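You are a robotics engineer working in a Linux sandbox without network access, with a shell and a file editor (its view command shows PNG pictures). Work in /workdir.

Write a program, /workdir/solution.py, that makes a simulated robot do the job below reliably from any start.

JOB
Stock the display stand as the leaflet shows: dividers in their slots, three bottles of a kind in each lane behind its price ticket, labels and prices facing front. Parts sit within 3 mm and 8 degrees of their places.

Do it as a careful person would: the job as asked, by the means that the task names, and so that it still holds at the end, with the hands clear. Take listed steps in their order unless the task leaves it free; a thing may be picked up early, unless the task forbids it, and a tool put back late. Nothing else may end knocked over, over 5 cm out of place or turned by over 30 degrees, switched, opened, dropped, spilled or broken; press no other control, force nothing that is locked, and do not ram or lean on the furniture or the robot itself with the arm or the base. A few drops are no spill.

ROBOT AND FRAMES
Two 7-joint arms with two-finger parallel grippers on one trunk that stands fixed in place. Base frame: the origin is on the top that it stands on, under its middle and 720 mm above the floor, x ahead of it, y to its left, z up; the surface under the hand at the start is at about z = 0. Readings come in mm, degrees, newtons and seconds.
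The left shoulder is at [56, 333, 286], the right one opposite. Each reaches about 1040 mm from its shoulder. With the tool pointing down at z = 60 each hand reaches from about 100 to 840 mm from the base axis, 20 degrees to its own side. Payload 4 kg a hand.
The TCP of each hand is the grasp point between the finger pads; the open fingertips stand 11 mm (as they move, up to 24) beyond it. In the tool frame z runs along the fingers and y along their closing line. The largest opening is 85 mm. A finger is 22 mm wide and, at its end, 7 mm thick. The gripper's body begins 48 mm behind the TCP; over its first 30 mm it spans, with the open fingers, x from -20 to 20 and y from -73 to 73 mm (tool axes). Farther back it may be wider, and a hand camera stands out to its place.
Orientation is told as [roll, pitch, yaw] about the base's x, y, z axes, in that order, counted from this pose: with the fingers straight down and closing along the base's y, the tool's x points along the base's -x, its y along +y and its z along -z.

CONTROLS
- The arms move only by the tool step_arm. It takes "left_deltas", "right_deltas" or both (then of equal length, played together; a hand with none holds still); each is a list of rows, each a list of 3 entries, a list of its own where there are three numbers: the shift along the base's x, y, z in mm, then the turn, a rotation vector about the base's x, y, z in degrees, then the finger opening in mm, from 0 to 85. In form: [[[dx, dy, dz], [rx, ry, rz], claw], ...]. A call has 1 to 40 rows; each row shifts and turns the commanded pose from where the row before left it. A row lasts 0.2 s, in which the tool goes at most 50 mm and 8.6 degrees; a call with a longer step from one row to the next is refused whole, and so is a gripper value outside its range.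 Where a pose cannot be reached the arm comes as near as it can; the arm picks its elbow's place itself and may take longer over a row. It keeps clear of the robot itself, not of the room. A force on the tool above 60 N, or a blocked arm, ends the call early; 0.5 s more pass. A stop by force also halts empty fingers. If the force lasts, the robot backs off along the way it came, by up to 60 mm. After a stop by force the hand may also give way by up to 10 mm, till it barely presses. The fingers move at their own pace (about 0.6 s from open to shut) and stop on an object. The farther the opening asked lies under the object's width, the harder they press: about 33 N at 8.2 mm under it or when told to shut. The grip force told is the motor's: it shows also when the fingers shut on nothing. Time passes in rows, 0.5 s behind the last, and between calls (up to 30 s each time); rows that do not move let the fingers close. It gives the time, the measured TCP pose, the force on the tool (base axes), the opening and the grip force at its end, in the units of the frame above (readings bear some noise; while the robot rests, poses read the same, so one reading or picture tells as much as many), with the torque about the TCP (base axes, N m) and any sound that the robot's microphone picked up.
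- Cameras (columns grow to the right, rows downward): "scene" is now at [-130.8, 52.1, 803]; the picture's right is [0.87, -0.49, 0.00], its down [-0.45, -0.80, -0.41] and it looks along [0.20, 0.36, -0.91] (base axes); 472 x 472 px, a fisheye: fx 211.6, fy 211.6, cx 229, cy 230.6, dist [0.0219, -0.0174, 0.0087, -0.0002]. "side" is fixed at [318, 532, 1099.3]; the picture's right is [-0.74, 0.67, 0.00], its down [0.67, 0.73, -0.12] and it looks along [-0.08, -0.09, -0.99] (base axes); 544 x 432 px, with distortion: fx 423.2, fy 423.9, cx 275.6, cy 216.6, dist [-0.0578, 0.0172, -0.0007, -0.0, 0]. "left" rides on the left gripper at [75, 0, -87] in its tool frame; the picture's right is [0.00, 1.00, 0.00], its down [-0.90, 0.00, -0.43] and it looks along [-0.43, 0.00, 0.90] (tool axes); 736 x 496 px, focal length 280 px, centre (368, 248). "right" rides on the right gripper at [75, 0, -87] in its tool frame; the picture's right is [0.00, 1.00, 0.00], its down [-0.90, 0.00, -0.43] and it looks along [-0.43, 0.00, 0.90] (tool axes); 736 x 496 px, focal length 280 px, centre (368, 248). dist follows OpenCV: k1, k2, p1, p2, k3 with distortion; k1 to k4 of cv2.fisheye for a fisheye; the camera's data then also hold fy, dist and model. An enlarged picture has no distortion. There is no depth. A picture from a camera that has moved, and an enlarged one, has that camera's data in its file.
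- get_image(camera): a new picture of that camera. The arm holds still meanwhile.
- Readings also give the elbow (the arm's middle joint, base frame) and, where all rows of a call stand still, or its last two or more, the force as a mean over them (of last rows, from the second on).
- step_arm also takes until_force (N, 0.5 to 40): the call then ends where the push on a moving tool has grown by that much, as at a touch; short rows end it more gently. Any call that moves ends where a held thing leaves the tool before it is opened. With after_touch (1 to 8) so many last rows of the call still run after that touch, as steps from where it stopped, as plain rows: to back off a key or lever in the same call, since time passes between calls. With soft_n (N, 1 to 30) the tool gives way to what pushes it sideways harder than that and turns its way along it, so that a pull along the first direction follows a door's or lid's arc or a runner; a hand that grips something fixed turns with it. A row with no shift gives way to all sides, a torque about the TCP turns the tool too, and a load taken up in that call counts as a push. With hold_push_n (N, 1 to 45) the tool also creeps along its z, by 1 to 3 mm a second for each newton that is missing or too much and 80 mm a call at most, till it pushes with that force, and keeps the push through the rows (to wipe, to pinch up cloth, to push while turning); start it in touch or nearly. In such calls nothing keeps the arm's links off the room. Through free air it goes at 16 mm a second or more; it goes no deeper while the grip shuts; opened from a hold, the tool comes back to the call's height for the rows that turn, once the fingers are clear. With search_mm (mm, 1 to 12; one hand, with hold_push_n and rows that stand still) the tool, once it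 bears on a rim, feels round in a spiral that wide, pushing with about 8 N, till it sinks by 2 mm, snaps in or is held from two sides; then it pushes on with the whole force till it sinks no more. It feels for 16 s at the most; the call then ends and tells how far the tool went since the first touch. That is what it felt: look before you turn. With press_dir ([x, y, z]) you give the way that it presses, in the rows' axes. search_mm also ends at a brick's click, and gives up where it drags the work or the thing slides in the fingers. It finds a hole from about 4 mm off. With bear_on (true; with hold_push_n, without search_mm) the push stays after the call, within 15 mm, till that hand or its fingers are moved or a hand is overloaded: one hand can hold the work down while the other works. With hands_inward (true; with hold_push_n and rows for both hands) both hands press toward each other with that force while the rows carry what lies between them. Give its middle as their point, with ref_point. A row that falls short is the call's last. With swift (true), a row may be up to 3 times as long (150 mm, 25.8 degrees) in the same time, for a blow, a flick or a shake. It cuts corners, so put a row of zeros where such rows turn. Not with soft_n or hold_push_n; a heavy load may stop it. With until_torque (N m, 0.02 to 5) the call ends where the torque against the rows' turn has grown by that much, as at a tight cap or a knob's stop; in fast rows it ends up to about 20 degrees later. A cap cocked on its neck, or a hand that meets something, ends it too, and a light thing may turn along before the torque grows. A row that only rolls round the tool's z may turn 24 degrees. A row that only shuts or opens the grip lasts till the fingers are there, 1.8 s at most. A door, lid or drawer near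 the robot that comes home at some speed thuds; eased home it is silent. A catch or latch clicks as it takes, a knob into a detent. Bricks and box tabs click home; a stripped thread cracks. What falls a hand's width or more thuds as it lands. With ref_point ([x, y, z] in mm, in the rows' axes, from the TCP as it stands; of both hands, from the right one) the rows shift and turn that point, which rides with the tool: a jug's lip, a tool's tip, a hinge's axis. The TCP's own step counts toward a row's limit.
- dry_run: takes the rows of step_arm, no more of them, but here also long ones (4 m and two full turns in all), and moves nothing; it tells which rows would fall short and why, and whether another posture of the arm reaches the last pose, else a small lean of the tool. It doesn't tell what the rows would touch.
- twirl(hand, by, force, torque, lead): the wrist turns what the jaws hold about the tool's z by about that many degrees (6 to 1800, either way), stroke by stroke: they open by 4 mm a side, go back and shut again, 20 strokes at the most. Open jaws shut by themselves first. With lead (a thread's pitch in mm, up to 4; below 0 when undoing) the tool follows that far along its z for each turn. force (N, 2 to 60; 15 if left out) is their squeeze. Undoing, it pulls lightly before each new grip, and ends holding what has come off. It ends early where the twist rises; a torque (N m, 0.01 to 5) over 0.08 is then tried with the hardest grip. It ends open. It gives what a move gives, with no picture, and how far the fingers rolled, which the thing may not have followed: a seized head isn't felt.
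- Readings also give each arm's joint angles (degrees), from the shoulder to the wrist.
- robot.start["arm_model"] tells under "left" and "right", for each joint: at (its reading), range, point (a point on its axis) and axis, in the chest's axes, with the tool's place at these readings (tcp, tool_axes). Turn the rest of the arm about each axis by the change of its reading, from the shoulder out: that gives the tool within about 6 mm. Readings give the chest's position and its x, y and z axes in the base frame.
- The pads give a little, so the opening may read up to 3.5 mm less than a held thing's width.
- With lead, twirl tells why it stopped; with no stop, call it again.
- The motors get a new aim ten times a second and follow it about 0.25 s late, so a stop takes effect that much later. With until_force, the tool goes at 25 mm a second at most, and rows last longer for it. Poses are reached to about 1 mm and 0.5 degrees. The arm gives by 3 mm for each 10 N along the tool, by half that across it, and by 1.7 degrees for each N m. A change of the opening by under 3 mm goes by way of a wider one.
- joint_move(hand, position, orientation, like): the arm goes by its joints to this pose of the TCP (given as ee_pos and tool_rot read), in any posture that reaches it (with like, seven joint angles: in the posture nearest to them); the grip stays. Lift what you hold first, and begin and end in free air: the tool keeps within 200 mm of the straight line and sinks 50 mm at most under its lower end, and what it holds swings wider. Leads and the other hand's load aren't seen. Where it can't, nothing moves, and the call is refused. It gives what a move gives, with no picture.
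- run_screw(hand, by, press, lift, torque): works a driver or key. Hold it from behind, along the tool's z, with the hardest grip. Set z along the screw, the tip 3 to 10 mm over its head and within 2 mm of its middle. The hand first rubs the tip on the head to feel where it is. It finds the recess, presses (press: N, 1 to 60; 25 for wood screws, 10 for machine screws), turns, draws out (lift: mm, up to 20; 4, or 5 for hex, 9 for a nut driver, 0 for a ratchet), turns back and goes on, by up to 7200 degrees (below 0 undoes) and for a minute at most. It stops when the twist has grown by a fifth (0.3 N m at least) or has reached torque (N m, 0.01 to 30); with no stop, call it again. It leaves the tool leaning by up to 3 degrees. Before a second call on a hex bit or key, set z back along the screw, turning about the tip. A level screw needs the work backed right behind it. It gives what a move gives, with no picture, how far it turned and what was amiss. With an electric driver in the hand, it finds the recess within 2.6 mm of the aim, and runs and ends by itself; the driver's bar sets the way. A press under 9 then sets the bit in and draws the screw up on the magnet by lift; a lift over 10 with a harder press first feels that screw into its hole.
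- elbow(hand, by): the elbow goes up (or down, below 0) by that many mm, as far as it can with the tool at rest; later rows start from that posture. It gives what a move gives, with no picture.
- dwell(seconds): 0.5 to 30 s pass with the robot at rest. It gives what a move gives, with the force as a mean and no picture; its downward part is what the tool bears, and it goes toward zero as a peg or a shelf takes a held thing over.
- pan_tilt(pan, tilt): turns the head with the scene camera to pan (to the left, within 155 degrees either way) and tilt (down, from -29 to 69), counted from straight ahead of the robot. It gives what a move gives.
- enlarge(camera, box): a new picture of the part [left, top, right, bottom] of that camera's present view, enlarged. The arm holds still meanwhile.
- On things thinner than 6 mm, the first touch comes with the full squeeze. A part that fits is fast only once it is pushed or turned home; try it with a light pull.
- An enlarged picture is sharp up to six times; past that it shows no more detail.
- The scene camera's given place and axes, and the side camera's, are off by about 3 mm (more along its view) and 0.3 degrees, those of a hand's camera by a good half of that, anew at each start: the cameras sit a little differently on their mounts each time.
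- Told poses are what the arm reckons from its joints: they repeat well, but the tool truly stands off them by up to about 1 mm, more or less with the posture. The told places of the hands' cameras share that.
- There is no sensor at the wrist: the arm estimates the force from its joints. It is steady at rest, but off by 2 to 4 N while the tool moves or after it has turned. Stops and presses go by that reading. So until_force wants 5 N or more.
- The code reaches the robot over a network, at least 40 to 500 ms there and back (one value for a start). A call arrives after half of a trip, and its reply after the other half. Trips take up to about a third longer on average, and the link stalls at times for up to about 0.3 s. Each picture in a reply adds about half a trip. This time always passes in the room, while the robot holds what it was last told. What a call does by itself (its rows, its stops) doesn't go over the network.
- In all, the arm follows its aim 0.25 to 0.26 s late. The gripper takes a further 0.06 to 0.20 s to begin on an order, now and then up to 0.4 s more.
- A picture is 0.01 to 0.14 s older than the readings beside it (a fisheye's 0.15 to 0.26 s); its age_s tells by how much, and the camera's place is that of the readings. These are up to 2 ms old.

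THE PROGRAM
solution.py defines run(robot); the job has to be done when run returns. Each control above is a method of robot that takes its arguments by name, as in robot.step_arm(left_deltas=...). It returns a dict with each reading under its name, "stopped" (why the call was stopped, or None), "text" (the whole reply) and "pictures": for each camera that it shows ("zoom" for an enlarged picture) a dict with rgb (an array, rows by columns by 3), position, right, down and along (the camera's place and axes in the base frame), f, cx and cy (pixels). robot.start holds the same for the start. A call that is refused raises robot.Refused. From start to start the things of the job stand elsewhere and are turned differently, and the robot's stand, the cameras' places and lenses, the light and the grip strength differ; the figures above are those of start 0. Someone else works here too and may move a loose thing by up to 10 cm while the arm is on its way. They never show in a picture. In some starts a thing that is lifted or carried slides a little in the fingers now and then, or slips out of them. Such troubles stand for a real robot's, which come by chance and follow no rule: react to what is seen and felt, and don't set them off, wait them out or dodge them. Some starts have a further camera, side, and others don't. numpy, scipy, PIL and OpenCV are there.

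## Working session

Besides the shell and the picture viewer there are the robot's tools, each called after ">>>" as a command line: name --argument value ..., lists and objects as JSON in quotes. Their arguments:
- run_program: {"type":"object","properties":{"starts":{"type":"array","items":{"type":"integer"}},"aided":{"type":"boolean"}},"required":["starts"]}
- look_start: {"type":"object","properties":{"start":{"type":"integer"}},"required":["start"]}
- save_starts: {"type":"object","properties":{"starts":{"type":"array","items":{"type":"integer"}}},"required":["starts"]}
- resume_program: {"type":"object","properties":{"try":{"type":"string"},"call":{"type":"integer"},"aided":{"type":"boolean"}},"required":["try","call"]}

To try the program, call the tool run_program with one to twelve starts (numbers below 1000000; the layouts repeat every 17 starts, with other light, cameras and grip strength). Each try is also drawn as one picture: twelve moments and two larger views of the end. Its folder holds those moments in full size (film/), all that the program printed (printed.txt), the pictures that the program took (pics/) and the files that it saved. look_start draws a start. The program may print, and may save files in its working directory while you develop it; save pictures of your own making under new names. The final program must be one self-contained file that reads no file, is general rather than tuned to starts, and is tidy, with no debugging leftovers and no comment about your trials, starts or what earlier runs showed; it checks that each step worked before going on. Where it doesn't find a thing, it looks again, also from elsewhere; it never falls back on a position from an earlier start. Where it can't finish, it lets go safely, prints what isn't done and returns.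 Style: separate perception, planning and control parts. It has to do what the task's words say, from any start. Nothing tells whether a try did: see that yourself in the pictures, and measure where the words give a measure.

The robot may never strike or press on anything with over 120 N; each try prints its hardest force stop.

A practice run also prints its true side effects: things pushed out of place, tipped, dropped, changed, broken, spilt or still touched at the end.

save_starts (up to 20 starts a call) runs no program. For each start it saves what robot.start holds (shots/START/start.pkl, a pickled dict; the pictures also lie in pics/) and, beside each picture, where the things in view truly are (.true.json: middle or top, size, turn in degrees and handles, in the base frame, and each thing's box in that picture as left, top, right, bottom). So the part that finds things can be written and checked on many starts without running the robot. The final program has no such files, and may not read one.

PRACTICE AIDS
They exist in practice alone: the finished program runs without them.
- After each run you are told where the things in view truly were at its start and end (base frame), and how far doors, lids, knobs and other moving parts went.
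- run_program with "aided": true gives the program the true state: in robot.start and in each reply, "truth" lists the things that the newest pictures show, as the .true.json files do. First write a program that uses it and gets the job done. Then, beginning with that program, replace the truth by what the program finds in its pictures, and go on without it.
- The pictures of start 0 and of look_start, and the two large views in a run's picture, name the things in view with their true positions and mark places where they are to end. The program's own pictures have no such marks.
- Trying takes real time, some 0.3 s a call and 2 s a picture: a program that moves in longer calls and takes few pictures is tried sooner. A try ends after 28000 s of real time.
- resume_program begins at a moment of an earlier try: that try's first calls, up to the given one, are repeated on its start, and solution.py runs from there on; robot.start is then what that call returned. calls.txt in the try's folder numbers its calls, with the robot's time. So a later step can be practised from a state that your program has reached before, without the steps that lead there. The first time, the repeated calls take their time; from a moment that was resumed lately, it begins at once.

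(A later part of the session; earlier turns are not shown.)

View /workdir/v/a.png

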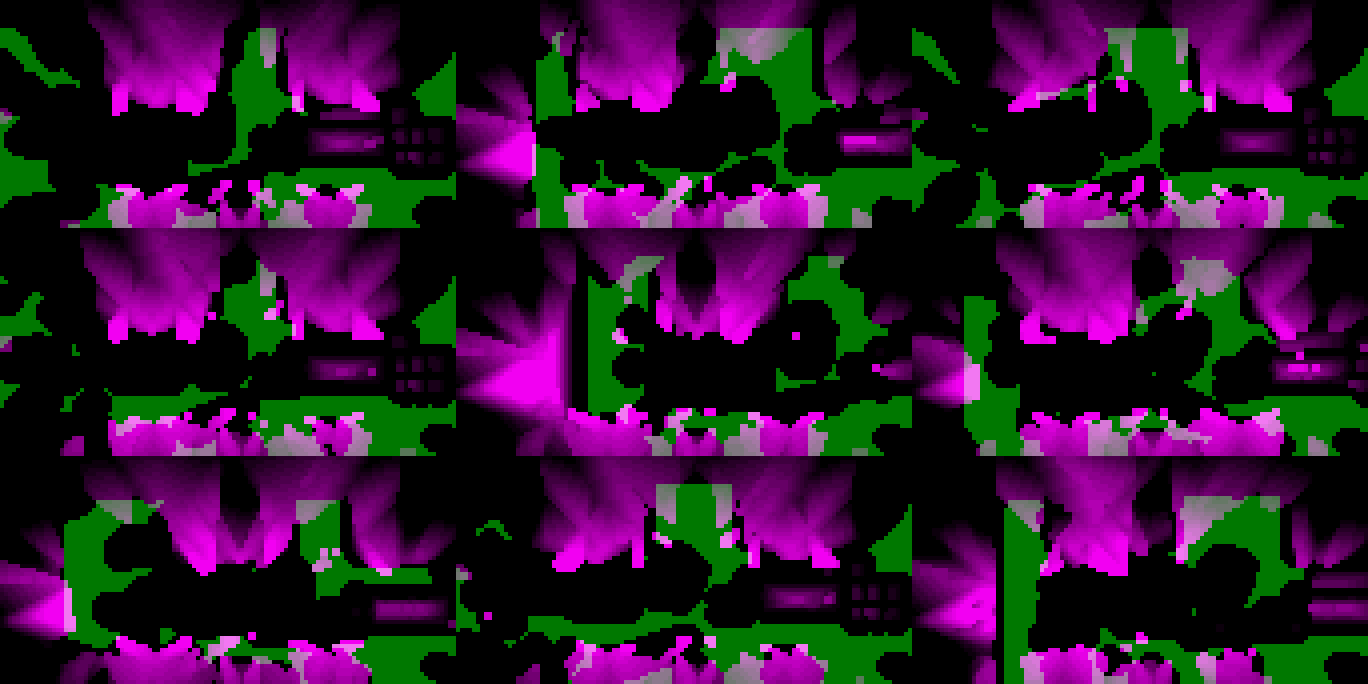

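```bash
cd /workdir && cat build.sh && wc -l src/*.py && cat src/00_head.py src/10_geometry.py src/12_solids.py src/14_gripper.py src/16_parts.py
```

```text
#!/bin/bash
cat /workdir/src/*.py "$@" > /workdir/solution.py; python3 -m py_compile /workdir/solution.py
   16 src/00_head.py
   71 src/10_geometry.py
  157 src/12_solids.py
   20 src/14_gripper.py
  136 src/16_parts.py
  233 src/20_view.py
   45 src/22_label.py
   96 src/24_spot.py
  301 src/26_scene.py
   69 src/30_kinematics.py
  124 src/32_planning.py
   90 src/40_control.py
 1358 total
"""Stocks the supplement display stand: dividers, price tickets, then the bottles row by row.

Lengths are in mm and angles in degrees. Poses are 4 x 4 matrices in the robot's base frame.
The file has five parts: geometry, perception, planning, control and the job itself.
"""
import collections
import copy
import functools
import itertools
from dataclasses import dataclass, field

import cv2
import numpy as np
from scipy import ndimage, optimize
from scipy.spatial.transform import Rotation

# ======================================================================================
# Geometry: poses and the shapes of the things
# ======================================================================================

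X, Y, Z = np.eye(3)
TOOL_DOWN = np.diag([-1.0, 1.0, -1.0, 1.0])


def shift(x=0.0, y=0.0, z=0.0):
    pose = np.eye(4)
    pose[:3, 3] = x, y, z
    return pose


def turn(rotation_vector):
    pose = np.eye(4)
    pose[:3, :3] = cv2.Rodrigues(np.radians(np.asarray(rotation_vector, float)))[0]
    return pose


def upright(x, y, z, yaw):
    return shift(x, y, z) @ turn(Z * yaw)


def inverse(pose):
    return np.linalg.inv(pose)


def moved(pose, points):
    return np.asarray(points, float) @ pose[:3, :3].T + pose[:3, 3]


def turn_between(first, second):
    """Rotation vector, in base axes, that takes the first pose's axes to the second's."""
    return Rotation.from_matrix(second[:3, :3] @ first[:3, :3].T).as_rotvec(degrees=True)


def gap(first, second):
    return float(np.linalg.norm(first[:3, 3] - second[:3, 3]))


def unit(vectors):
    return vectors / (np.linalg.norm(vectors, axis=-1, keepdims=True) + 1e-12)


def dot(first, second):
    return (first * second).sum(-1)


def heading(vector):
    return np.degrees(np.arctan2(vector[..., 1], vector[..., 0]))


def angle_between(first, second):
    return np.degrees(np.arccos(np.clip(dot(unit(first), unit(second)), -1, 1)))


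def angle_about(axis, first, second):
    """Signed angle from the first vector to the second, seen along a unit axis."""
    along = dot(first, second) - dot(first, axis) * dot(second, axis)
    return np.degrees(np.arctan2(dot(np.cross(first, second), axis), along))


def grid(xs, ys, zs):
    return np.stack(np.meshgrid(xs, ys, zs, indexing="ij"), -1).reshape(-1, 3).astype(float)


def wrapped(angle, period=360):
    return (angle + period / 2) % period - period / 2


class Prism:
    """A convex solid: an anticlockwise outline in the xy plane of a pose, drawn out along its z."""

    def __init__(self, outline, low, high, pose=np.eye(4)):
        self.outline, self.low, self.high, self.pose = np.array(outline, float), low, high, pose
        sides = np.roll(self.outline, -1, axis=0) - self.outline
        normals = unit(np.column_stack([sides[:, 1], -sides[:, 0], np.zeros(len(sides))]))
        self.normals = np.vstack([normals, Z, -Z]) @ pose[:3, :3].T
        self.offsets = np.r_[dot(normals[:, :2], self.outline), high, -low] + self.normals @ pose[:3, 3]
        self.ends = [moved(pose, np.column_stack([self.outline, np.full(len(sides), z)])) for z in (low, high)]
        self.corners = np.vstack(self.ends)
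        self.middle = self.corners.mean(0)
        self.radius = np.linalg.norm(self.corners - self.middle, axis=1).max()

    def at(self, pose):
        return Prism(self.outline, self.low, self.high, pose @ self.pose)

    def distance(self, points):
        """A lower bound of the distance to the solid; below 0 inside it."""
        return (points @ self.normals.T - self.offsets).max(-1)

    def hides(self, eye, points, margin=0.0):
        """Whether the solid, grown by a margin, stands between the eye and each point."""
        room = self.offsets + margin - self.normals @ eye
        rate = (points - eye) @ self.normals.T + 1e-9
        enter = np.where(rate < 0, room / rate, 0).max(-1)
        leave = np.where(rate > 0, room / rate, 1).min(-1)
        return np.maximum(enter, 0) < np.minimum(leave, 1)

    def outline_points(self):
        return np.vstack([self.ends[0] + share * (self.ends[1] - self.ends[0]) for share in np.linspace(0, 1, 12)])

    def edge_points(self, spacing):
        """Points along all edges, and the edges' directions there."""
        lines = list(zip(*self.ends))
        for end in self.ends:
            lines += zip(end, np.roll(end, -1, axis=0))
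        return points_along(lines, spacing)


def points_along(lines, spacing):
    points, directions = [], []
    for start, stop in np.asarray(lines, float):
        count = int(np.linalg.norm(stop - start) / spacing + 1.37)
        points.append(start + np.outer((np.arange(count) + 0.5) / count, stop - start))
        directions.append(np.tile(unit(stop - start), (count, 1)))
    return np.vstack(points), np.vstack(directions)


def block(xs, ys, zs):
    return Prism([(xs[0], ys[0]), (xs[1], ys[0]), (xs[1], ys[1]), (xs[0], ys[1])], *zs)


def cylinder(radius, low, high):
    angles = np.linspace(0, 2 * np.pi, 20, endpoint=False)
    return Prism(radius * np.column_stack([np.cos(angles), np.sin(angles)]), low, high)


def along_x(outline_yz, xs):
    return Prism(outline_yz, *xs, turn(unit(X + Y + Z) * 120))


def along_y(outline_xz, ys):
    return Prism(outline_xz, -ys[1], -ys[0], turn(X * 90))


def bevelled(start, stop, low, high, bevel, at_start=True, at_stop=True):
    """The outline of a rectangle whose upper corners are cut off by a bevel (width, depth)."""
    width, depth = bevel
    last = [(stop, high - depth), (stop - width, high)] if at_stop else [(stop, high)]
    first = [(start + width, high), (start, high - depth)] if at_start else [(start, high)]
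    return [(start, low), (stop, low)] + last + first


def hidden(solids, eye, points, margin=0.0):
    """Whether any of the solids stands between the eye and each point."""
    result, rays = np.zeros(len(points), bool), unit(points - eye)
    for solid in solids:
        towards = solid.middle - eye
        near = towards @ towards - (rays @ towards) ** 2 < (solid.radius + 3) ** 2
        if near.any():
            result[near] |= solid.hides(eye, points[near], margin)
    return result


class Shape:
    """A rigid thing made of prisms, with the edges that a camera can see of it."""

    def __init__(self, solids, spacing=3.0, lowest_edge=-np.inf):
        self.solids = solids
        self.corners = np.vstack([solid.corners for solid in solids])
        edges = []
        for solid in solids:
            points, directions = solid.edge_points(spacing)
            free = points[:, 2] > lowest_edge
            for other in solids:
                free &= (other is solid) | (other.distance(points) > 0.2)
            edges.append(np.hstack([points, directions])[free])
        self._edges = np.vstack(edges)

    def edges(self, eye):
        """Rows of point and direction for the edges in sight of an eye, all in the thing's frame."""
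        return self._edges[~hidden(self.solids, eye, self._edges[:, :3], -0.03)]

    def at(self, pose):
        return [solid.at(pose) for solid in self.solids]

    def skin(self):
        """Points all over the thing."""
        return np.vstack([self.corners] + [solid.edge_points(15)[0] for solid in self.solids])

    def core(self):
        """Points well inside the thing."""
        return self.corners.min(0) + np.ptp(self.corners, axis=0) * grid(np.linspace(0.2, 0.8, 9), (0.2, 0.8), (0.2, 0.5, 0.8))


class BottleShape(Shape):
    """A round bottle: its edges are rings, and outlines that depend on where the eye is."""

    def __init__(self, radius, label, shoulder, cap_radius, cap):
        self.radius, self.label, self.cap_radius, self.cap, self.height = radius, label, cap_radius, cap, cap[1]
        super().__init__([cylinder(radius, 0, shoulder), cylinder(cap_radius, shoulder, self.height)], spacing=200)
        angles = np.linspace(0, 2 * np.pi, 90, endpoint=False)
        outward = np.column_stack([np.cos(angles), np.sin(angles), 0 * angles])
        rings = [(cap_radius, self.height), (radius, label[0]), (radius, label[1])]
        self._edges = np.vstack([np.hstack([r * outward + z * Z, np.cross(Z, outward)]) for r, z in rings])

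    def edges(self, eye):
        edges, lines = [super().edges(eye)], []
        for radius, heights in ((self.radius, self.label), (self.cap_radius, self.cap)):
            if np.hypot(*eye[:2]) > radius + 3:
                aside = np.degrees(np.arccos(radius / np.hypot(*eye[:2])))
                ends = [(radius, 0, z) for z in heights]
                lines += [moved(turn(Z * (heading(eye) + angle)), ends) for angle in (-aside, aside)]
        if lines:
            edges.append(np.hstack(points_along(lines, 1.5)))
        return np.vstack(edges)


class PlateShape(Shape):
    """A thin plate standing in its xz plane. Its edges are rounded, so only its outline is sharp."""

    def __init__(self, length, thickness, height, rounding):
        self.length, self.thickness, self.height = length, thickness, height
        outline = bevelled(-thickness / 2, thickness / 2, 0, height, (rounding, rounding))
        super().__init__([along_x(outline, (-length / 2, length / 2))], spacing=1.0)
        across = self._edges[(abs(self._edges[:, 4]) > 0.9) & (abs(self._edges[:, 1]) < thickness / 3)]
        self._edges = np.vstack([self._edges] + 12 * [across])  # the short ends have to count beside the long sides

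    def edges(self, eye):
        edges = super().edges(eye)
        return edges[self.solids[0].distance(edges[:, :3] + 0.2 * unit(edges[:, :3] - eye)) > 0]


CAMERA = np.array([75.0, 0.0, -87.0])
WIDE_OPEN = 85.0


def fingertip(opening):
    """How far the fingertips stand beyond the TCP: the fingers swing forward as they shut."""
    return np.sqrt(57.5**2 - (opening / 2 - 5.7) ** 2) - 33.1


def gripper_solids(opening):
    """The palm, finger links and fingers in the tool frame."""
    half, tip = opening / 2, fingertip(opening)
    knuckle = -63.5 - 24 * opening / 85
    finger = [(half, tip), (half, tip - 38), (half + 16, tip - 38), (half + 13, tip - 14), (half + 7.5, tip)]
    links = np.float32([(half + 3, tip - 38), (half + 16, tip - 38), (half + 31, tip - 48), (half + 2, tip - 48),
                        (8, -75), (62 + opening / 14, knuckle + 3), (62 + opening / 14, knuckle - 6), (30, -92)])
    side = [along_x(finger, (-11, 11)), along_x(cv2.convexHull(links)[:, 0], (-18, 18))]
    return [block((-31, 31), (-42, 42), (-92, -64))] + side + [solid.at(turn(Z * 180)) for solid in side]


# The stand's frame: x to the right and y to the back as a customer sees it, z up from the table.
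# A part's frame has its origin under its middle, and the stand's axes once it is in its place.
STAND_FLOOR = 14.0
STAND_MIDDLE = 3.5
SLOTS = (-102.0, -34.0, 34.0, 102.0)
LANES = (-68.0, 0.0, 68.0)
CHANNEL = -95.95
HOLDER_FLOOR = 8.0


def stand_shape():
    def between(centres, half_gap, top):
        xs = [-116] + [x + side * half_gap for x in centres for side in (-1, 1)] + [116]
        return [bevelled(a, b, STAND_FLOOR, top, (1.5, 1.5), a > -116, b < 116) for a, b in zip(xs[::2], xs[1::2])]

    across = (-116, 116)
    solids = [block(across, (-101.5, 101.5), (0, STAND_FLOOR)), block(across, (98.7, 101.5), (STAND_FLOOR, 74)),
              along_x(bevelled(-101.5, -97.5, STAND_FLOOR, 23.2, (1.5, 1.5), at_start=False), across),
              along_x(bevelled(-94.4, -91.7, STAND_FLOOR, 23.2, (1.25, 1.5), at_stop=False), across)]
    solids += [along_y(outline, ys) for outline in between(SLOTS, 2.4, 32.2) for ys in ((-91.7, -82.8), (89.4, 98.7))]
    solids += [along_y(outline, (-97.5, -94.4)) for outline in between(LANES, 30.75, 23.2)]
    return Shape(solids, spacing=2.0, lowest_edge=0.5)


STAND = stand_shape()


DIVIDER = PlateShape(189.0, 4.0, 44.0, 0.6)
TICKET = PlateShape(60.0, 2.2, 42.0, 0.3)


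# A paint is a list of the colours that a surface shows in light and in shade, as shares of white.
WHITE = ((1.0, 1.0, 1.0), (1.25, 1.25, 1.25))
ORANGE = ((0.85, 0.53, 0.28), (0.98, 0.74, 0.58), (0.5, 0.35, 0.17))
SLATE = ((0.12, 0.13, 0.13), (0.2, 0.22, 0.24), (0.33, 0.37, 0.43))
YELLOW = ((0.5, 0.5, 0.12), (1.0, 0.98, 0.25))
RED = ((0.3, 0.17, 0.12), (0.58, 0.3, 0.23))
PURPLE = ((0.23, 0.16, 0.26), (0.45, 0.3, 0.58))
TEAL = ((0.17, 0.26, 0.25), (0.17, 0.35, 0.36), (0.2, 0.55, 0.58))
WOOD = ((0.63, 0.5, 0.37), (0.42, 0.32, 0.23))
SILVER = ((0.4, 0.45, 0.44), (0.8, 0.82, 0.82))


@dataclass(eq=False)
class Product:
    """A kind of bottle. The print on its label is a list of patches: from and to in degrees round
    the bottle from its front, from and to in height, and how much lighter than the label's ground."""
    name: str
    bottle: BottleShape
    pitch: float
    ticket_paint: tuple
    cap_paint: tuple
    label_paint: tuple
    print: list


IRON = Product("iron", BottleShape(26.0, (3.2, 77.0), 83, 23.0, (90, 113.0)), 53.7, RED, WHITE, RED, [
    (-27.5, 27.5, 49.5, 71.8, 1), (-16, 16, 54, 64, 0.7), (-27, 27, 37.3, 44.5, 0.55), (-45, 45, 26, 33.3, 0.5),
    (-27.5, 27.5, 18, 22, 0.25), (-32, 32, 6.8, 11.7, 0.45), (-63.5, -56, 0, 80, 0.4), (56, 63.5, 0, 80, 0.4),
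    (-176, -69, 18, 46.5, 0.08), (84, 176, 7, 46.5, 0.08), (-177, -117.5, 6.5, 16.5, 1), (-174, -121, 9.5, 13.7, 0.7),
    (133.5, 178.5, 6.5, 27.5, 1), (137, 175, 11, 25.8, 0.65)])
LUTEIN = Product("lutein", BottleShape(25.5, (5.6, 68.1), 74, 20.6, (84, 101.0)), 52.7, PURPLE, ORANGE, SILVER, [
    (-29, 30, 53.3, 63, -0.75), (-42, 42, 43.3, 49.5, -0.35), (-39, 40, 36.4, 38.7, -0.8), (-32, 33, 33.2, 35.2, -0.8),
    (-25, 26, 30, 31.7, -0.8), (-18, 19, 26.8, 28.3, -0.8), (-11, 12, 23.7, 25, -0.8), (-24, 24, 16, 19.8, -0.2),
    (-27, 28, 8.8, 13, -0.45), (-176, -138, 30.5, 58.5, -0.13), (-133, -74, 31, 58.5, -0.15), (85, 127, 21, 58.5, -0.13),
    (134, 176, 42, 58.5, -0.13), (-177, -118, 20.5, 28.5, 0.2), (-174, -120, 22.7, 26.6, -0.35),
    (133.5, 178.5, 20.5, 40.3, 0.25), (137, 175, 25, 38.7, -0.45)])
FISH_OIL = Product("fish oil", BottleShape(27.3, (9.1, 58.7), 66, 19.7, (80, 94.0)), 56.6, TEAL, WHITE, TEAL, [
    (-39, 39, 47, 53, 0.45), (-40, 40, 35.5, 42, 0.5), (-25, 28, 20.3, 24, 0.25),
    *[(middle - 8.5, middle + 8.5, 26.7, 31.3, 0.7) for middle in (-41, -20.5, 0, 20.5, 41)],
    (-176, -72, 22, 53.5, -0.06), (85, 176, 16, 53.5, -0.06), (-25, 26, 12, 16, -0.1),
    (-176.5, -118, 14, 20.5, 1), (-174, -120, 15.3, 19.3, 0.65), (133.5, 178.5, 14, 34.7, 1), (137, 175, 18.6, 33, 0.45)])
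PRODUCTS = (IRON, LUTEIN, FISH_OIL)


@dataclass(eq=False)
class Part:
    """A divider, ticket or bottle, or the place of one."""
    shape: Shape
    product: Product
    pose: np.ndarray

    @property
    def is_bottle(self):
        return isinstance(self.shape, BottleShape)

    @property
    def name(self):
        return f"{self.product.name} {'bottle' if self.is_bottle else 'ticket'}" if self.product else "divider"

    @property
    def middle(self):
        return moved(self.pose, Z * self.shape.height / 2)

    @property
    def solids(self):
        return self.shape.at(self.pose)

    @property
    def tilt(self):
        return angle_between(self.pose[:3, 2], Z)

    @property
    def twins(self):
        """The upright poses in which the part looks the same."""
        return [self.pose, self.pose @ turn(Z * 180)] if self.shape is DIVIDER else [self.pose]

    def at(self, pose):
        return Part(self.shape, self.product, pose)

    def flipped(self, axis):
        """The part's pose after half a turn about one of its axes through its middle."""
        return self.pose @ shift(z=self.shape.height / 2) @ turn(axis * 180) @ shift(z=-self.shape.height / 2)

    def is_like(self, other):
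        return self.shape is other.shape and self.product is other.product

    def overlaps(self, other):
        points = moved(inverse(other.pose) @ self.pose, self.shape.core)
        return min(solid.distance(points).min() for solid in other.shape.solids) < (0 if other.is_bottle else 5)

    def miss(self, place):
        """How many mm and degrees the part is off a place."""
        angle = min(np.linalg.norm(turn_between(self.pose, pose)) for pose in place.twins)
        return np.linalg.norm(self.middle - place.middle), angle


def leaflet_places(products):
    """The parts' places in the stand's frame, in the leaflet's order, for the lanes' products."""
    lanes = list(zip(LANES, products))
    return ([Part(DIVIDER, None, upright(x, STAND_MIDDLE, STAND_FLOOR, 90)) for x in SLOTS]
            + [Part(TICKET, product, shift(x, CHANNEL, STAND_FLOOR)) for x, product in lanes]
            + [Part(product.bottle, product, shift(x, STAND_MIDDLE + row * product.pitch, STAND_FLOOR))
               for row in (1, 0, -1) for x, product in lanes])
```

```bash
cd /workdir && cat src/20_view.py src/22_label.py src/24_spot.py
```

```text
# ======================================================================================
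# Perception: finding the things in pictures and measuring their poses
# ======================================================================================

@dataclass
class Calibration:
    """A hand camera's offset on its mount, in tool axes, and the colour that it gives to white."""
    mount: np.ndarray
    white: np.ndarray


def tones(shares):
    """Lightness, redness and blueness of colours given as shares of white."""
    return np.log(np.maximum(shares, 0) + 0.04) @ np.float32([[1 / 3, 1, 0], [1 / 3, -1, -1], [1 / 3, 0, 1]])


def likeness(seen, paint):
    """How well tones match a paint, from 0 to 1. Strong and dark colours vary more than pale ones."""
    best = 0
    for tone in tones(np.float32(paint)):
        hue_range = 0.05 + 0.25 * np.hypot(*tone[1:]) + 0.02 * tone[0] ** 2
        miss = (seen - tone) / np.float32([0.22 - 0.1 * tone[0], hue_range, hue_range])
        best = np.maximum(best, np.exp(-0.5 * dot(miss, miss)))
    return best


class View:
    """A picture from a hand camera, with the camera's pose and the hand that stands in its way."""

    def __init__(self, picture, tool, opening, calibration):
        self.rgb = picture["rgb"].astype(np.float32)
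        self.size = np.array(self.rgb.shape[1::-1])
        self.focal, self.centre = picture["f"], np.array([picture["cx"], picture["cy"]]) - 0.5
        self.told = shift(*picture["position"])
        self.told[:3, :3] = np.column_stack([picture["right"], picture["down"], picture["along"]])
        self.tool, self.opening = tool, opening
        self.hand = [solid.at(tool) for solid in gripper_solids(opening)]
        self.calibrate(calibration)

    def calibrate(self, calibration):
        self.pose = self.tool @ calibration.mount @ inverse(self.tool) @ self.told
        self.eye, self.white = self.pose[:3, 3], np.float32(calibration.white)

    def carried(self, motion):
        """The same picture, as if the whole hand had stood elsewhere by a small motion."""
        view = copy.copy(self)
        view.pose, view.eye = motion @ self.pose, moved(motion, self.eye)
        view.hand = [solid.at(motion) for solid in self.hand]
        return view

    def project(self, points):
        local = (points - self.eye) @ self.pose[:3, :3]
        return self.centre + self.focal * local[..., :2] / np.maximum(local[..., 2:], 1.0)

    def colours_at(self, pixels):
        flat = pixels.reshape(-1, pixels.shape[-2], 2).astype(np.float32)
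        colours = cv2.remap(self.rgb, flat, None, cv2.INTER_CUBIC, borderMode=cv2.BORDER_REPLICATE)
        return colours.reshape(*pixels.shape[:-1], 3)

    def colours(self, points):
        return self.colours_at(self.project(points))

    def tones(self, points=None):
        """The tones at some points, or those of the whole picture."""
        return tones((cv2.GaussianBlur(self.rgb, (3, 3), 0.7) if points is None else self.colours(points)) / self.white)

    def look_up(self, chart, points):
        """What a chart of the picture's size holds at each point; 0 outside of it."""
        pixels = self.project(points.reshape(-1, 3)).astype(np.float32)
        values = [cv2.remap(chart, pixels[None, first:first + 30000], None, cv2.INTER_NEAREST)[0]
                  for first in range(0, len(pixels), 30000)]
        return np.concatenate(values).reshape(points.shape[:-1] + chart.shape[2:])

    def covered(self, solids, border=2):
        """A chart of the pixels on which some solids are seen."""
        chart = np.zeros(self.rgb.shape[:2], np.uint8)
        for solid in solids:
            points = solid.outline_points[(solid.outline_points - self.eye) @ self.pose[:3, 2] > 8]
            if len(points):
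                cv2.fillConvexPoly(chart, cv2.convexHull(self.project(points).astype(np.int32)), 1)
        return cv2.dilate(chart, np.ones((2 * border + 1,) * 2)) > 0

    def shows(self, points, others=(), border=3):
        pixels = self.project(points)
        shown = ((pixels > border) & (pixels < self.size - 1 - border)).all(-1)
        shown[shown] = ~hidden([*self.hand, *others], self.eye, points[shown], 1.5)
        return shown


class EdgeMatch:
    """The edges of a shape at a supposed pose, and the contrast across each of them in one picture."""

    STEP = 0.5

    def __init__(self, view, shape, pose, others, window, most=1500):
        edges = shape.edges(moved(inverse(pose), view.eye))
        edges = edges[view.shows(moved(pose, edges[:, :3]), others)]
        edges = edges[np.linspace(0, len(edges) - 1, min(len(edges), most)).astype(int)]
        self.view, self.points, self.count = view, edges[:, :3], len(edges)
        self.scale = view.focal / np.linalg.norm(moved(pose, self.points) - view.eye, axis=1)
        self.pixels = view.project(moved(pose, self.points))
        tangents = view.project(moved(pose, self.points + 0.1 * edges[:, 3:])) - self.pixels
        self.lengths = np.minimum(np.linalg.norm(tangents, axis=1) / (0.1 * self.scale), 1)
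        self.normals = unit(tangents) @ [[0, 1], [-1, 0]]
        self.steps = int(max(window * self.scale.max(initial=0), 2) / self.STEP) + 2
        self.contrast = np.zeros((self.count, 2 * self.steps + 1))
        if self.count:
            offsets = np.arange(-self.steps - 1, self.steps + 2) * self.STEP
            lines = self.pixels[:, None] + offsets[:, None] * self.normals[:, None]
            colours = np.mean([view.colours_at(lines + k * unit(tangents)[:, None]) for k in range(-2, 3)], axis=0)
            self.contrast = np.linalg.norm(colours[:, 2:] - colours[:, :-2], axis=-1)

    def offsets(self, pose):
        """How many pixels each edge moves across itself when the shape takes another pose."""
        return dot(self.view.project(moved(pose, self.points)) - self.pixels, self.normals)

    def appeal(self, blur):
        """How much like an edge the picture is at each step across each edge, widened by blur mm."""
        excess = np.maximum(self.contrast - 2, 0)
        appeal = self.lengths[:, None] * excess / (excess + 15)
        width = blur * self.scale.mean() / self.STEP
        appeal = ndimage.maximum_filter1d(appeal, 2 * int(width / 2) + 1, axis=1)
        return ndimage.gaussian_filter1d(appeal, width / 2 + 0.01, axis=1)

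    def nearest(self, window):
        """The offset of the likeliest picture edge within window mm of each edge, and its weight."""
        before, here, after = self.contrast[:, :-2], self.contrast[:, 1:-1], self.contrast[:, 2:]
        offsets = np.arange(1 - self.steps, self.steps) * self.STEP
        nearness = np.maximum(1 - (offsets / np.maximum(window * self.scale, 1.6)[:, None]) ** 2, 0)
        merit = ((here >= before) & (here > after)) * np.sqrt(here) * nearness
        best = np.arange(self.count), merit.argmax(1)
        peak = 0.5 * (after - before)[best] / np.maximum((2 * here - before - after)[best], 1e-6)
        weights = (merit[best] > 0) * np.clip((here[best] - 3) / 8, 0, 1) * self.lengths
        return offsets[best[1]] + np.clip(peak, -1, 1) * self.STEP, weights


class EdgeFit:
    """Fits the numbers that place a shape, so that its edges lie on those of some pictures.

    place(numbers) gives the shape's pose for each view; spread is how far each number may be from 0.
    """

    def __init__(self, shape, views, place, spread, others=()):
        self.shape, self.views, self.place, self.others = shape, views, place, others
        self.spread = np.array(spread, float)
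        self.numbers = np.zeros(len(spread))
        self.support, self.count = 0.0, 0

    def _match(self, window, most=1500):
        """The matches, and how many pixels their edges move for each unit of each number."""
        matches = [EdgeMatch(view, self.shape, pose, self.others, window, most)
                   for view, pose in zip(self.views, self.place(self.numbers))]
        nudged = [self.place(self.numbers + nudge) for nudge in 0.001 * np.eye(len(self.numbers))]
        rates = [np.array([match.offsets(poses[i]) for poses in nudged]).T / 0.001 for i, match in enumerate(matches)]
        return matches, rates

    def search(self, window, tries=1500):
        """Tries many numbers at once, and narrows in on those that put the most edges on contrast."""
        matches = [pair for pair in zip(*self._match(window, 400)) if pair[0].count]
        if not matches:
            return self
        random = np.random.default_rng(0)
        millimetres = np.vstack([rates / match.scale[:, None] for match, rates in matches])
        stiffness = millimetres.T @ millimetres / len(millimetres)
        trials = random.normal(size=(tries, len(self.spread))) * self.spread
        for blur in np.geomspace(window / 8, 0.12, 7):
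            scores = -0.002 * (((self.numbers + trials) / self.spread) ** 2).sum(1) * len(millimetres)
            for match, rates in matches:
                steps = np.clip(np.rint(trials @ rates.T / match.STEP).astype(int) + match.steps, 0, 2 * match.steps)
                scores += match.appeal(blur)[np.arange(match.count), steps].sum(1)
            best = trials[np.argsort(-scores)[:30]]
            scatter = np.linalg.inv(stiffness / (0.7 * blur) ** 2 + np.diag(4 / self.spread**2))
            trials = np.vstack([best, best.repeat(20, 0) + random.multivariate_normal(0 * self.spread, scatter, 600)])
        self.numbers = self.numbers + best[0]
        return self

    def refine(self, windows=(1.0, 0.6, 0.5)):
        """Least squares on the nearest edges. Afterwards support is the share of edges that were met."""
        for window in windows:
            matches, rates = self._match(window)
            rates = np.vstack(rates)
            misses, weights = np.hstack([match.nearest(window) for match in matches])
            slack = np.maximum(0.35 * window * np.hstack([match.scale for match in matches]), 0.6)
            step = np.zeros(len(self.numbers))
            for _ in range(4):
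                trust = 0.5 * weights / (1 + ((misses - rates @ step) / slack) ** 2) ** 2
                certainty = rates.T @ (rates * trust[:, None]) + np.diag(self.spread**-2)
                step = np.linalg.solve(certainty, rates.T @ (trust * misses) - self.numbers / self.spread**2)
            self.numbers = self.numbers + step
        self.count = sum(match.lengths.sum() for match in matches)
        self.support = weights[abs(misses - rates @ step) < 1.5 * slack].sum() / max(self.count, 10)
        self.doubt = np.sqrt(np.diag(np.linalg.inv(certainty)))
        return self

    @property
    def pose(self):
        return self.place(self.numbers)[0]


def nudge(numbers):
    return shift(*numbers[:3]) @ turn(numbers[3:])


def fit_pose(shape, views, guess, spread, window, others=()):
    """Fits a pose near a guess; spread holds three shifts and three turns in the thing's own axes."""
    def place(numbers):
        return [guess @ nudge(numbers)] * len(views)
    return EdgeFit(shape, views, place, spread, others).search(window).refine()


def find_mount(views, stand):
    """The camera's offset on its mount, from views of the stand with the hand turned differently.

    Returns the offset in tool axes and the disagreement, in mm, that is left between the views.
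    """
    seen = [fit_pose(STAND, [view], stand, (3.5, 3.5, 3.5, 0.25, 0.25, 0.6), 12).pose for view in views]
    seen = [fit_pose(STAND, [view], pose, (1, 1, 1, 0.2, 0.2, 0.2), 4).pose for view, pose in zip(views, seen)]
    in_camera = [view.told @ inverse(view.pose) @ pose for view, pose in zip(views, seen)]
    marks = np.array([(x, y, 30) for x in (-116, 116) for y in (-100, 100)])
    spread = np.array([2.5, 2.5, 4, 0.2, 0.2, 0.2, 10, 10, 0.2, 0.1, 0.1, 5])

    def mount(numbers):
        return shift(*CAMERA) @ nudge(numbers[:6]) @ shift(*-CAMERA)

    def errors(numbers):
        expected = moved(stand @ nudge(numbers[6:]), marks)
        return np.ravel([moved(view.tool @ mount(numbers) @ inverse(view.tool) @ pose, marks) - expected
                         for view, pose in zip(views, in_camera)])

    numbers = optimize.least_squares(lambda n: np.r_[errors(n) / 0.3, n / spread], np.zeros(12)).x
    return mount(numbers), abs(errors(numbers)).max()


def label_print(product, angles, heights):
    """The label's print, unrolled, with a row for each height and a column for each angle."""
    def share(values, start, stop):
        return np.clip(np.minimum(values - start, stop - values) / (values[1] - values[0]) + 0.5, 0, 1)

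    picture = np.zeros((len(heights), len(angles)))
    for left, right, low, high, lightness in product.print:
        picture += np.outer(share(heights, low, high), share(angles, left, right)) * (lightness - picture)
    return picture


def read_label(bottle, views, others=(), within=180):
    """How far the label is turned from the front of the bottle's pose, and how clear that is (0 to 1)."""
    angles = np.arange(-180.0, 180, 2)
    heights = np.arange(bottle.shape.label[0] + 4, bottle.shape.label[1] - 4, 1.5)
    around, up = np.meshgrid(np.radians(angles), heights)
    outward = np.stack([np.sin(around), -np.cos(around), 0 * up], -1)
    points = moved(bottle.pose, bottle.shape.radius * outward + up[..., None] * Z)
    printed, evidence = label_print(bottle.product, angles, heights), np.zeros(len(angles))
    for view in views:
        sight = moved(inverse(bottle.pose), view.eye) - moved(inverse(bottle.pose), points)
        seen = dot(outward, unit(sight * [1, 1, 0])) > 0.35
        seen[seen] = view.shows(points[seen], others)
        if seen.sum() < 300:
            continue
        scale = view.focal / np.linalg.norm(sight[seen], axis=1).mean()
        facing = dot(outward, unit(sight))[seen]
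        blurred = ndimage.gaussian_filter(printed, (0.55 / (scale * facing.mean()), 0.9 / scale + 0.5), mode=("nearest", "wrap"))
        rows, columns = np.nonzero(seen)
        turned = blurred[rows[:, None], (columns[:, None] - (angles // 2).astype(int)) % len(angles)]
        lightness = np.log(ndimage.gaussian_filter(view.colours(points) @ [0.45, 0.4, 0.15], 0.6)[seen].clip(0) + 25)
        shading = np.column_stack([wave(k * around[seen]) for k in (1, 2) for wave in (np.sin, np.cos)]
                                  + [(up[seen] / 50) ** k for k in range(3)])
        basis = np.linalg.qr(shading * facing[:, None])[0]
        signals = np.column_stack([lightness, turned]) * facing[:, None]
        signals = unit((signals - basis @ (basis.T @ signals)).T)
        likeness = np.clip(signals[1:] @ signals[0], 0, 0.97)
        evidence -= np.sqrt(min(facing.sum() * scale**2, 1500)) * np.log(1 - likeness**2)
    best = np.argmax(evidence * (abs(angles) <= within))
    before, here, after = evidence[[best - 1, best, (best + 1) % len(angles)]]
    rival = evidence[abs(wrapped(angles - angles[best])) > 20].max()
    angle = angles[best] + np.clip((after - before) / max(2 * here - before - after, 1e-9), -1, 1)
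    return angle, max(0.0, (here - rival) / (here + 5))


WORK_AREA = ((20, 660), (-800, 900))


class Face:
    """A flat patch of paint by which a thing is spotted, in the xy plane of a pose.

    Its form is a "rectangle", a "disc", or a "band", of which only the two sides along x count.
    """

    def __init__(self, paint, pose, size, form="rectangle"):
        self.paint, self.pose, self.half = paint, pose, np.array([*size, 0]) / 2
        angles = np.linspace(0, 2 * np.pi, 12, endpoint=False)
        ring, sides = np.column_stack([np.cos(angles), np.sin(angles), 0 * angles]), grid(np.linspace(-0.9, 0.9, 6), (-1, 1), [0])
        rim, self.outward = {"rectangle": (np.clip(1.5 * ring, -1, 1), np.rint(0.9 * ring)),
                             "disc": (ring, ring), "band": (sides, sides * Y)}[form]
        self.rim = self.half * rim

    def probes(self, margin):
        """Points just inside the rim, and their partners just outside."""
        inner = self.rim - min(margin, self.half[1]) * self.outward
        return moved(self.pose, np.vstack([inner, self.rim + margin * self.outward]))


class Spotter:
    """Finds poses at which a thing's faces show their paint, and end, where they should in all views."""

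    def __init__(self, views, known=()):
        self.views = views
        self.tones = [view.tones() for view in views]
        self.open = [~view.covered(view.hand, 6) & ~view.covered(known, 1) for view in views]
        self.random = np.random.default_rng(0)

    def spot(self, faces, postures, freedom, area=WORK_AREA):
        """The best poses and their scores from 0 to 1, best first.

        postures are poses of the thing above the origin; freedom scales its shifts and turns in base axes.
        """
        charts = [[np.dstack([(1 + likeness(seen, face.paint)) * free, seen]) for seen, free in zip(self.tones, self.open)]
                  for face in faces]
        poses = np.vstack([self._seeds(faces[0], charts[0], posture, area, 30000 // len(postures)) for posture in postures])
        poses, scores = self._thinned(poses, self._scores(faces, charts, poses, 6))
        size = faces[0].half.max()
        for step in np.geomspace(0.25 * size, 1, 8 * np.count_nonzero(freedom)):
            trials = self._varied(poses, faces[0], step * np.multiply(freedom, [1, 1, 1] + 3 * [50 / size]))
            scores = self._scores(faces, charts, trials.reshape(-1, 4, 4), min(2 + step, 8)).reshape(len(poses), -1)
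            poses, scores = self._thinned(trials[np.arange(len(poses)), scores.argmax(1)], scores.max(1))
        return list(zip(poses, scores))

    @staticmethod
    def _thinned(poses, scores):
        """The best poses in order, but only a few in each small square of the table."""
        kept, counts = [], collections.Counter()
        for index in np.argsort(-scores):
            square = poses[index, 0, 3] // 12, poses[index, 1, 3] // 12
            counts[square] += 1
            if counts[square] <= 3 and len(kept) < 400:
                kept.append(index)
        return poses[kept], scores[kept]

    def _seeds(self, face, charts, posture, area, count):
        """Poses, turned at random, that put the face's middle where many views show its paint."""
        middle = (posture @ face.pose)[:3, 3]
        points = grid(np.arange(*area[0], 5), np.arange(*area[1], 5), [middle[2]])
        values = np.array([view.look_up(chart, points)[:, 0] for view, chart in zip(self.views, charts)])
        votes = (np.maximum(values - 1, 0).sum(0) / ((values > 0).sum(0) + 1.5)) ** 4 + 1e-12
        poses = np.tile(np.eye(4), (count, 1, 1))
        poses[:, :3, :3] = Rotation.from_rotvec(np.outer(self.random.uniform(0, 2 * np.pi, count), Z)).as_matrix()
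        poses[:, :3, 3] = self.random.choice(points, count, p=votes / votes.sum())
        return poses @ shift(*-middle) @ posture

    def _varied(self, poses, face, spread, count=5):
        """For each pose, itself and some others that are shifted and turned about the face's middle."""
        changes = self.random.normal(size=(len(poses), count, 6)) * self.random.random((len(poses), count, 6)) * spread
        changes[:, 0] = 0
        turns = Rotation.from_rotvec(changes[..., 3:].reshape(-1, 3), degrees=True).as_matrix()
        trials = (poses @ face.pose)[:, None].repeat(count, 1)
        trials[..., :3, :3] = turns.reshape(-1, count, 3, 3) @ trials[..., :3, :3]
        trials[..., :3, 3] += changes[..., :3]
        return trials @ inverse(face.pose)

    def _scores(self, faces, charts, poses, margin):
        scores = []
        for face, face_charts in zip(faces, charts):
            points = face.probes(margin) @ poses[:, :3, :3].transpose(0, 2, 1) + poses[:, None, :3, 3]
            placed, merit, weight = poses @ face.pose, 0, 3
            for view, chart in zip(self.views, face_charts):
                inner, outer = np.split(view.look_up(chart, points), 2, axis=1)
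                seen = (inner[..., 0] > 0) & (outer[..., 0] > 0)
                contrast = (inner - outer) ** 2 @ np.float32([0, 15, 60, 60])
                facing = abs(dot(placed[:, :3, 2], unit(view.eye - placed[:, :3, 3])))
                merit = merit + facing * (seen * (inner[..., 0] - 1) * (contrast + 0.1) / (contrast + 1)).sum(1)
                weight = weight + facing * seen.sum(1)
            scores.append(merit / weight)
        return np.prod(scores, axis=0) ** (1 / len(faces))
```

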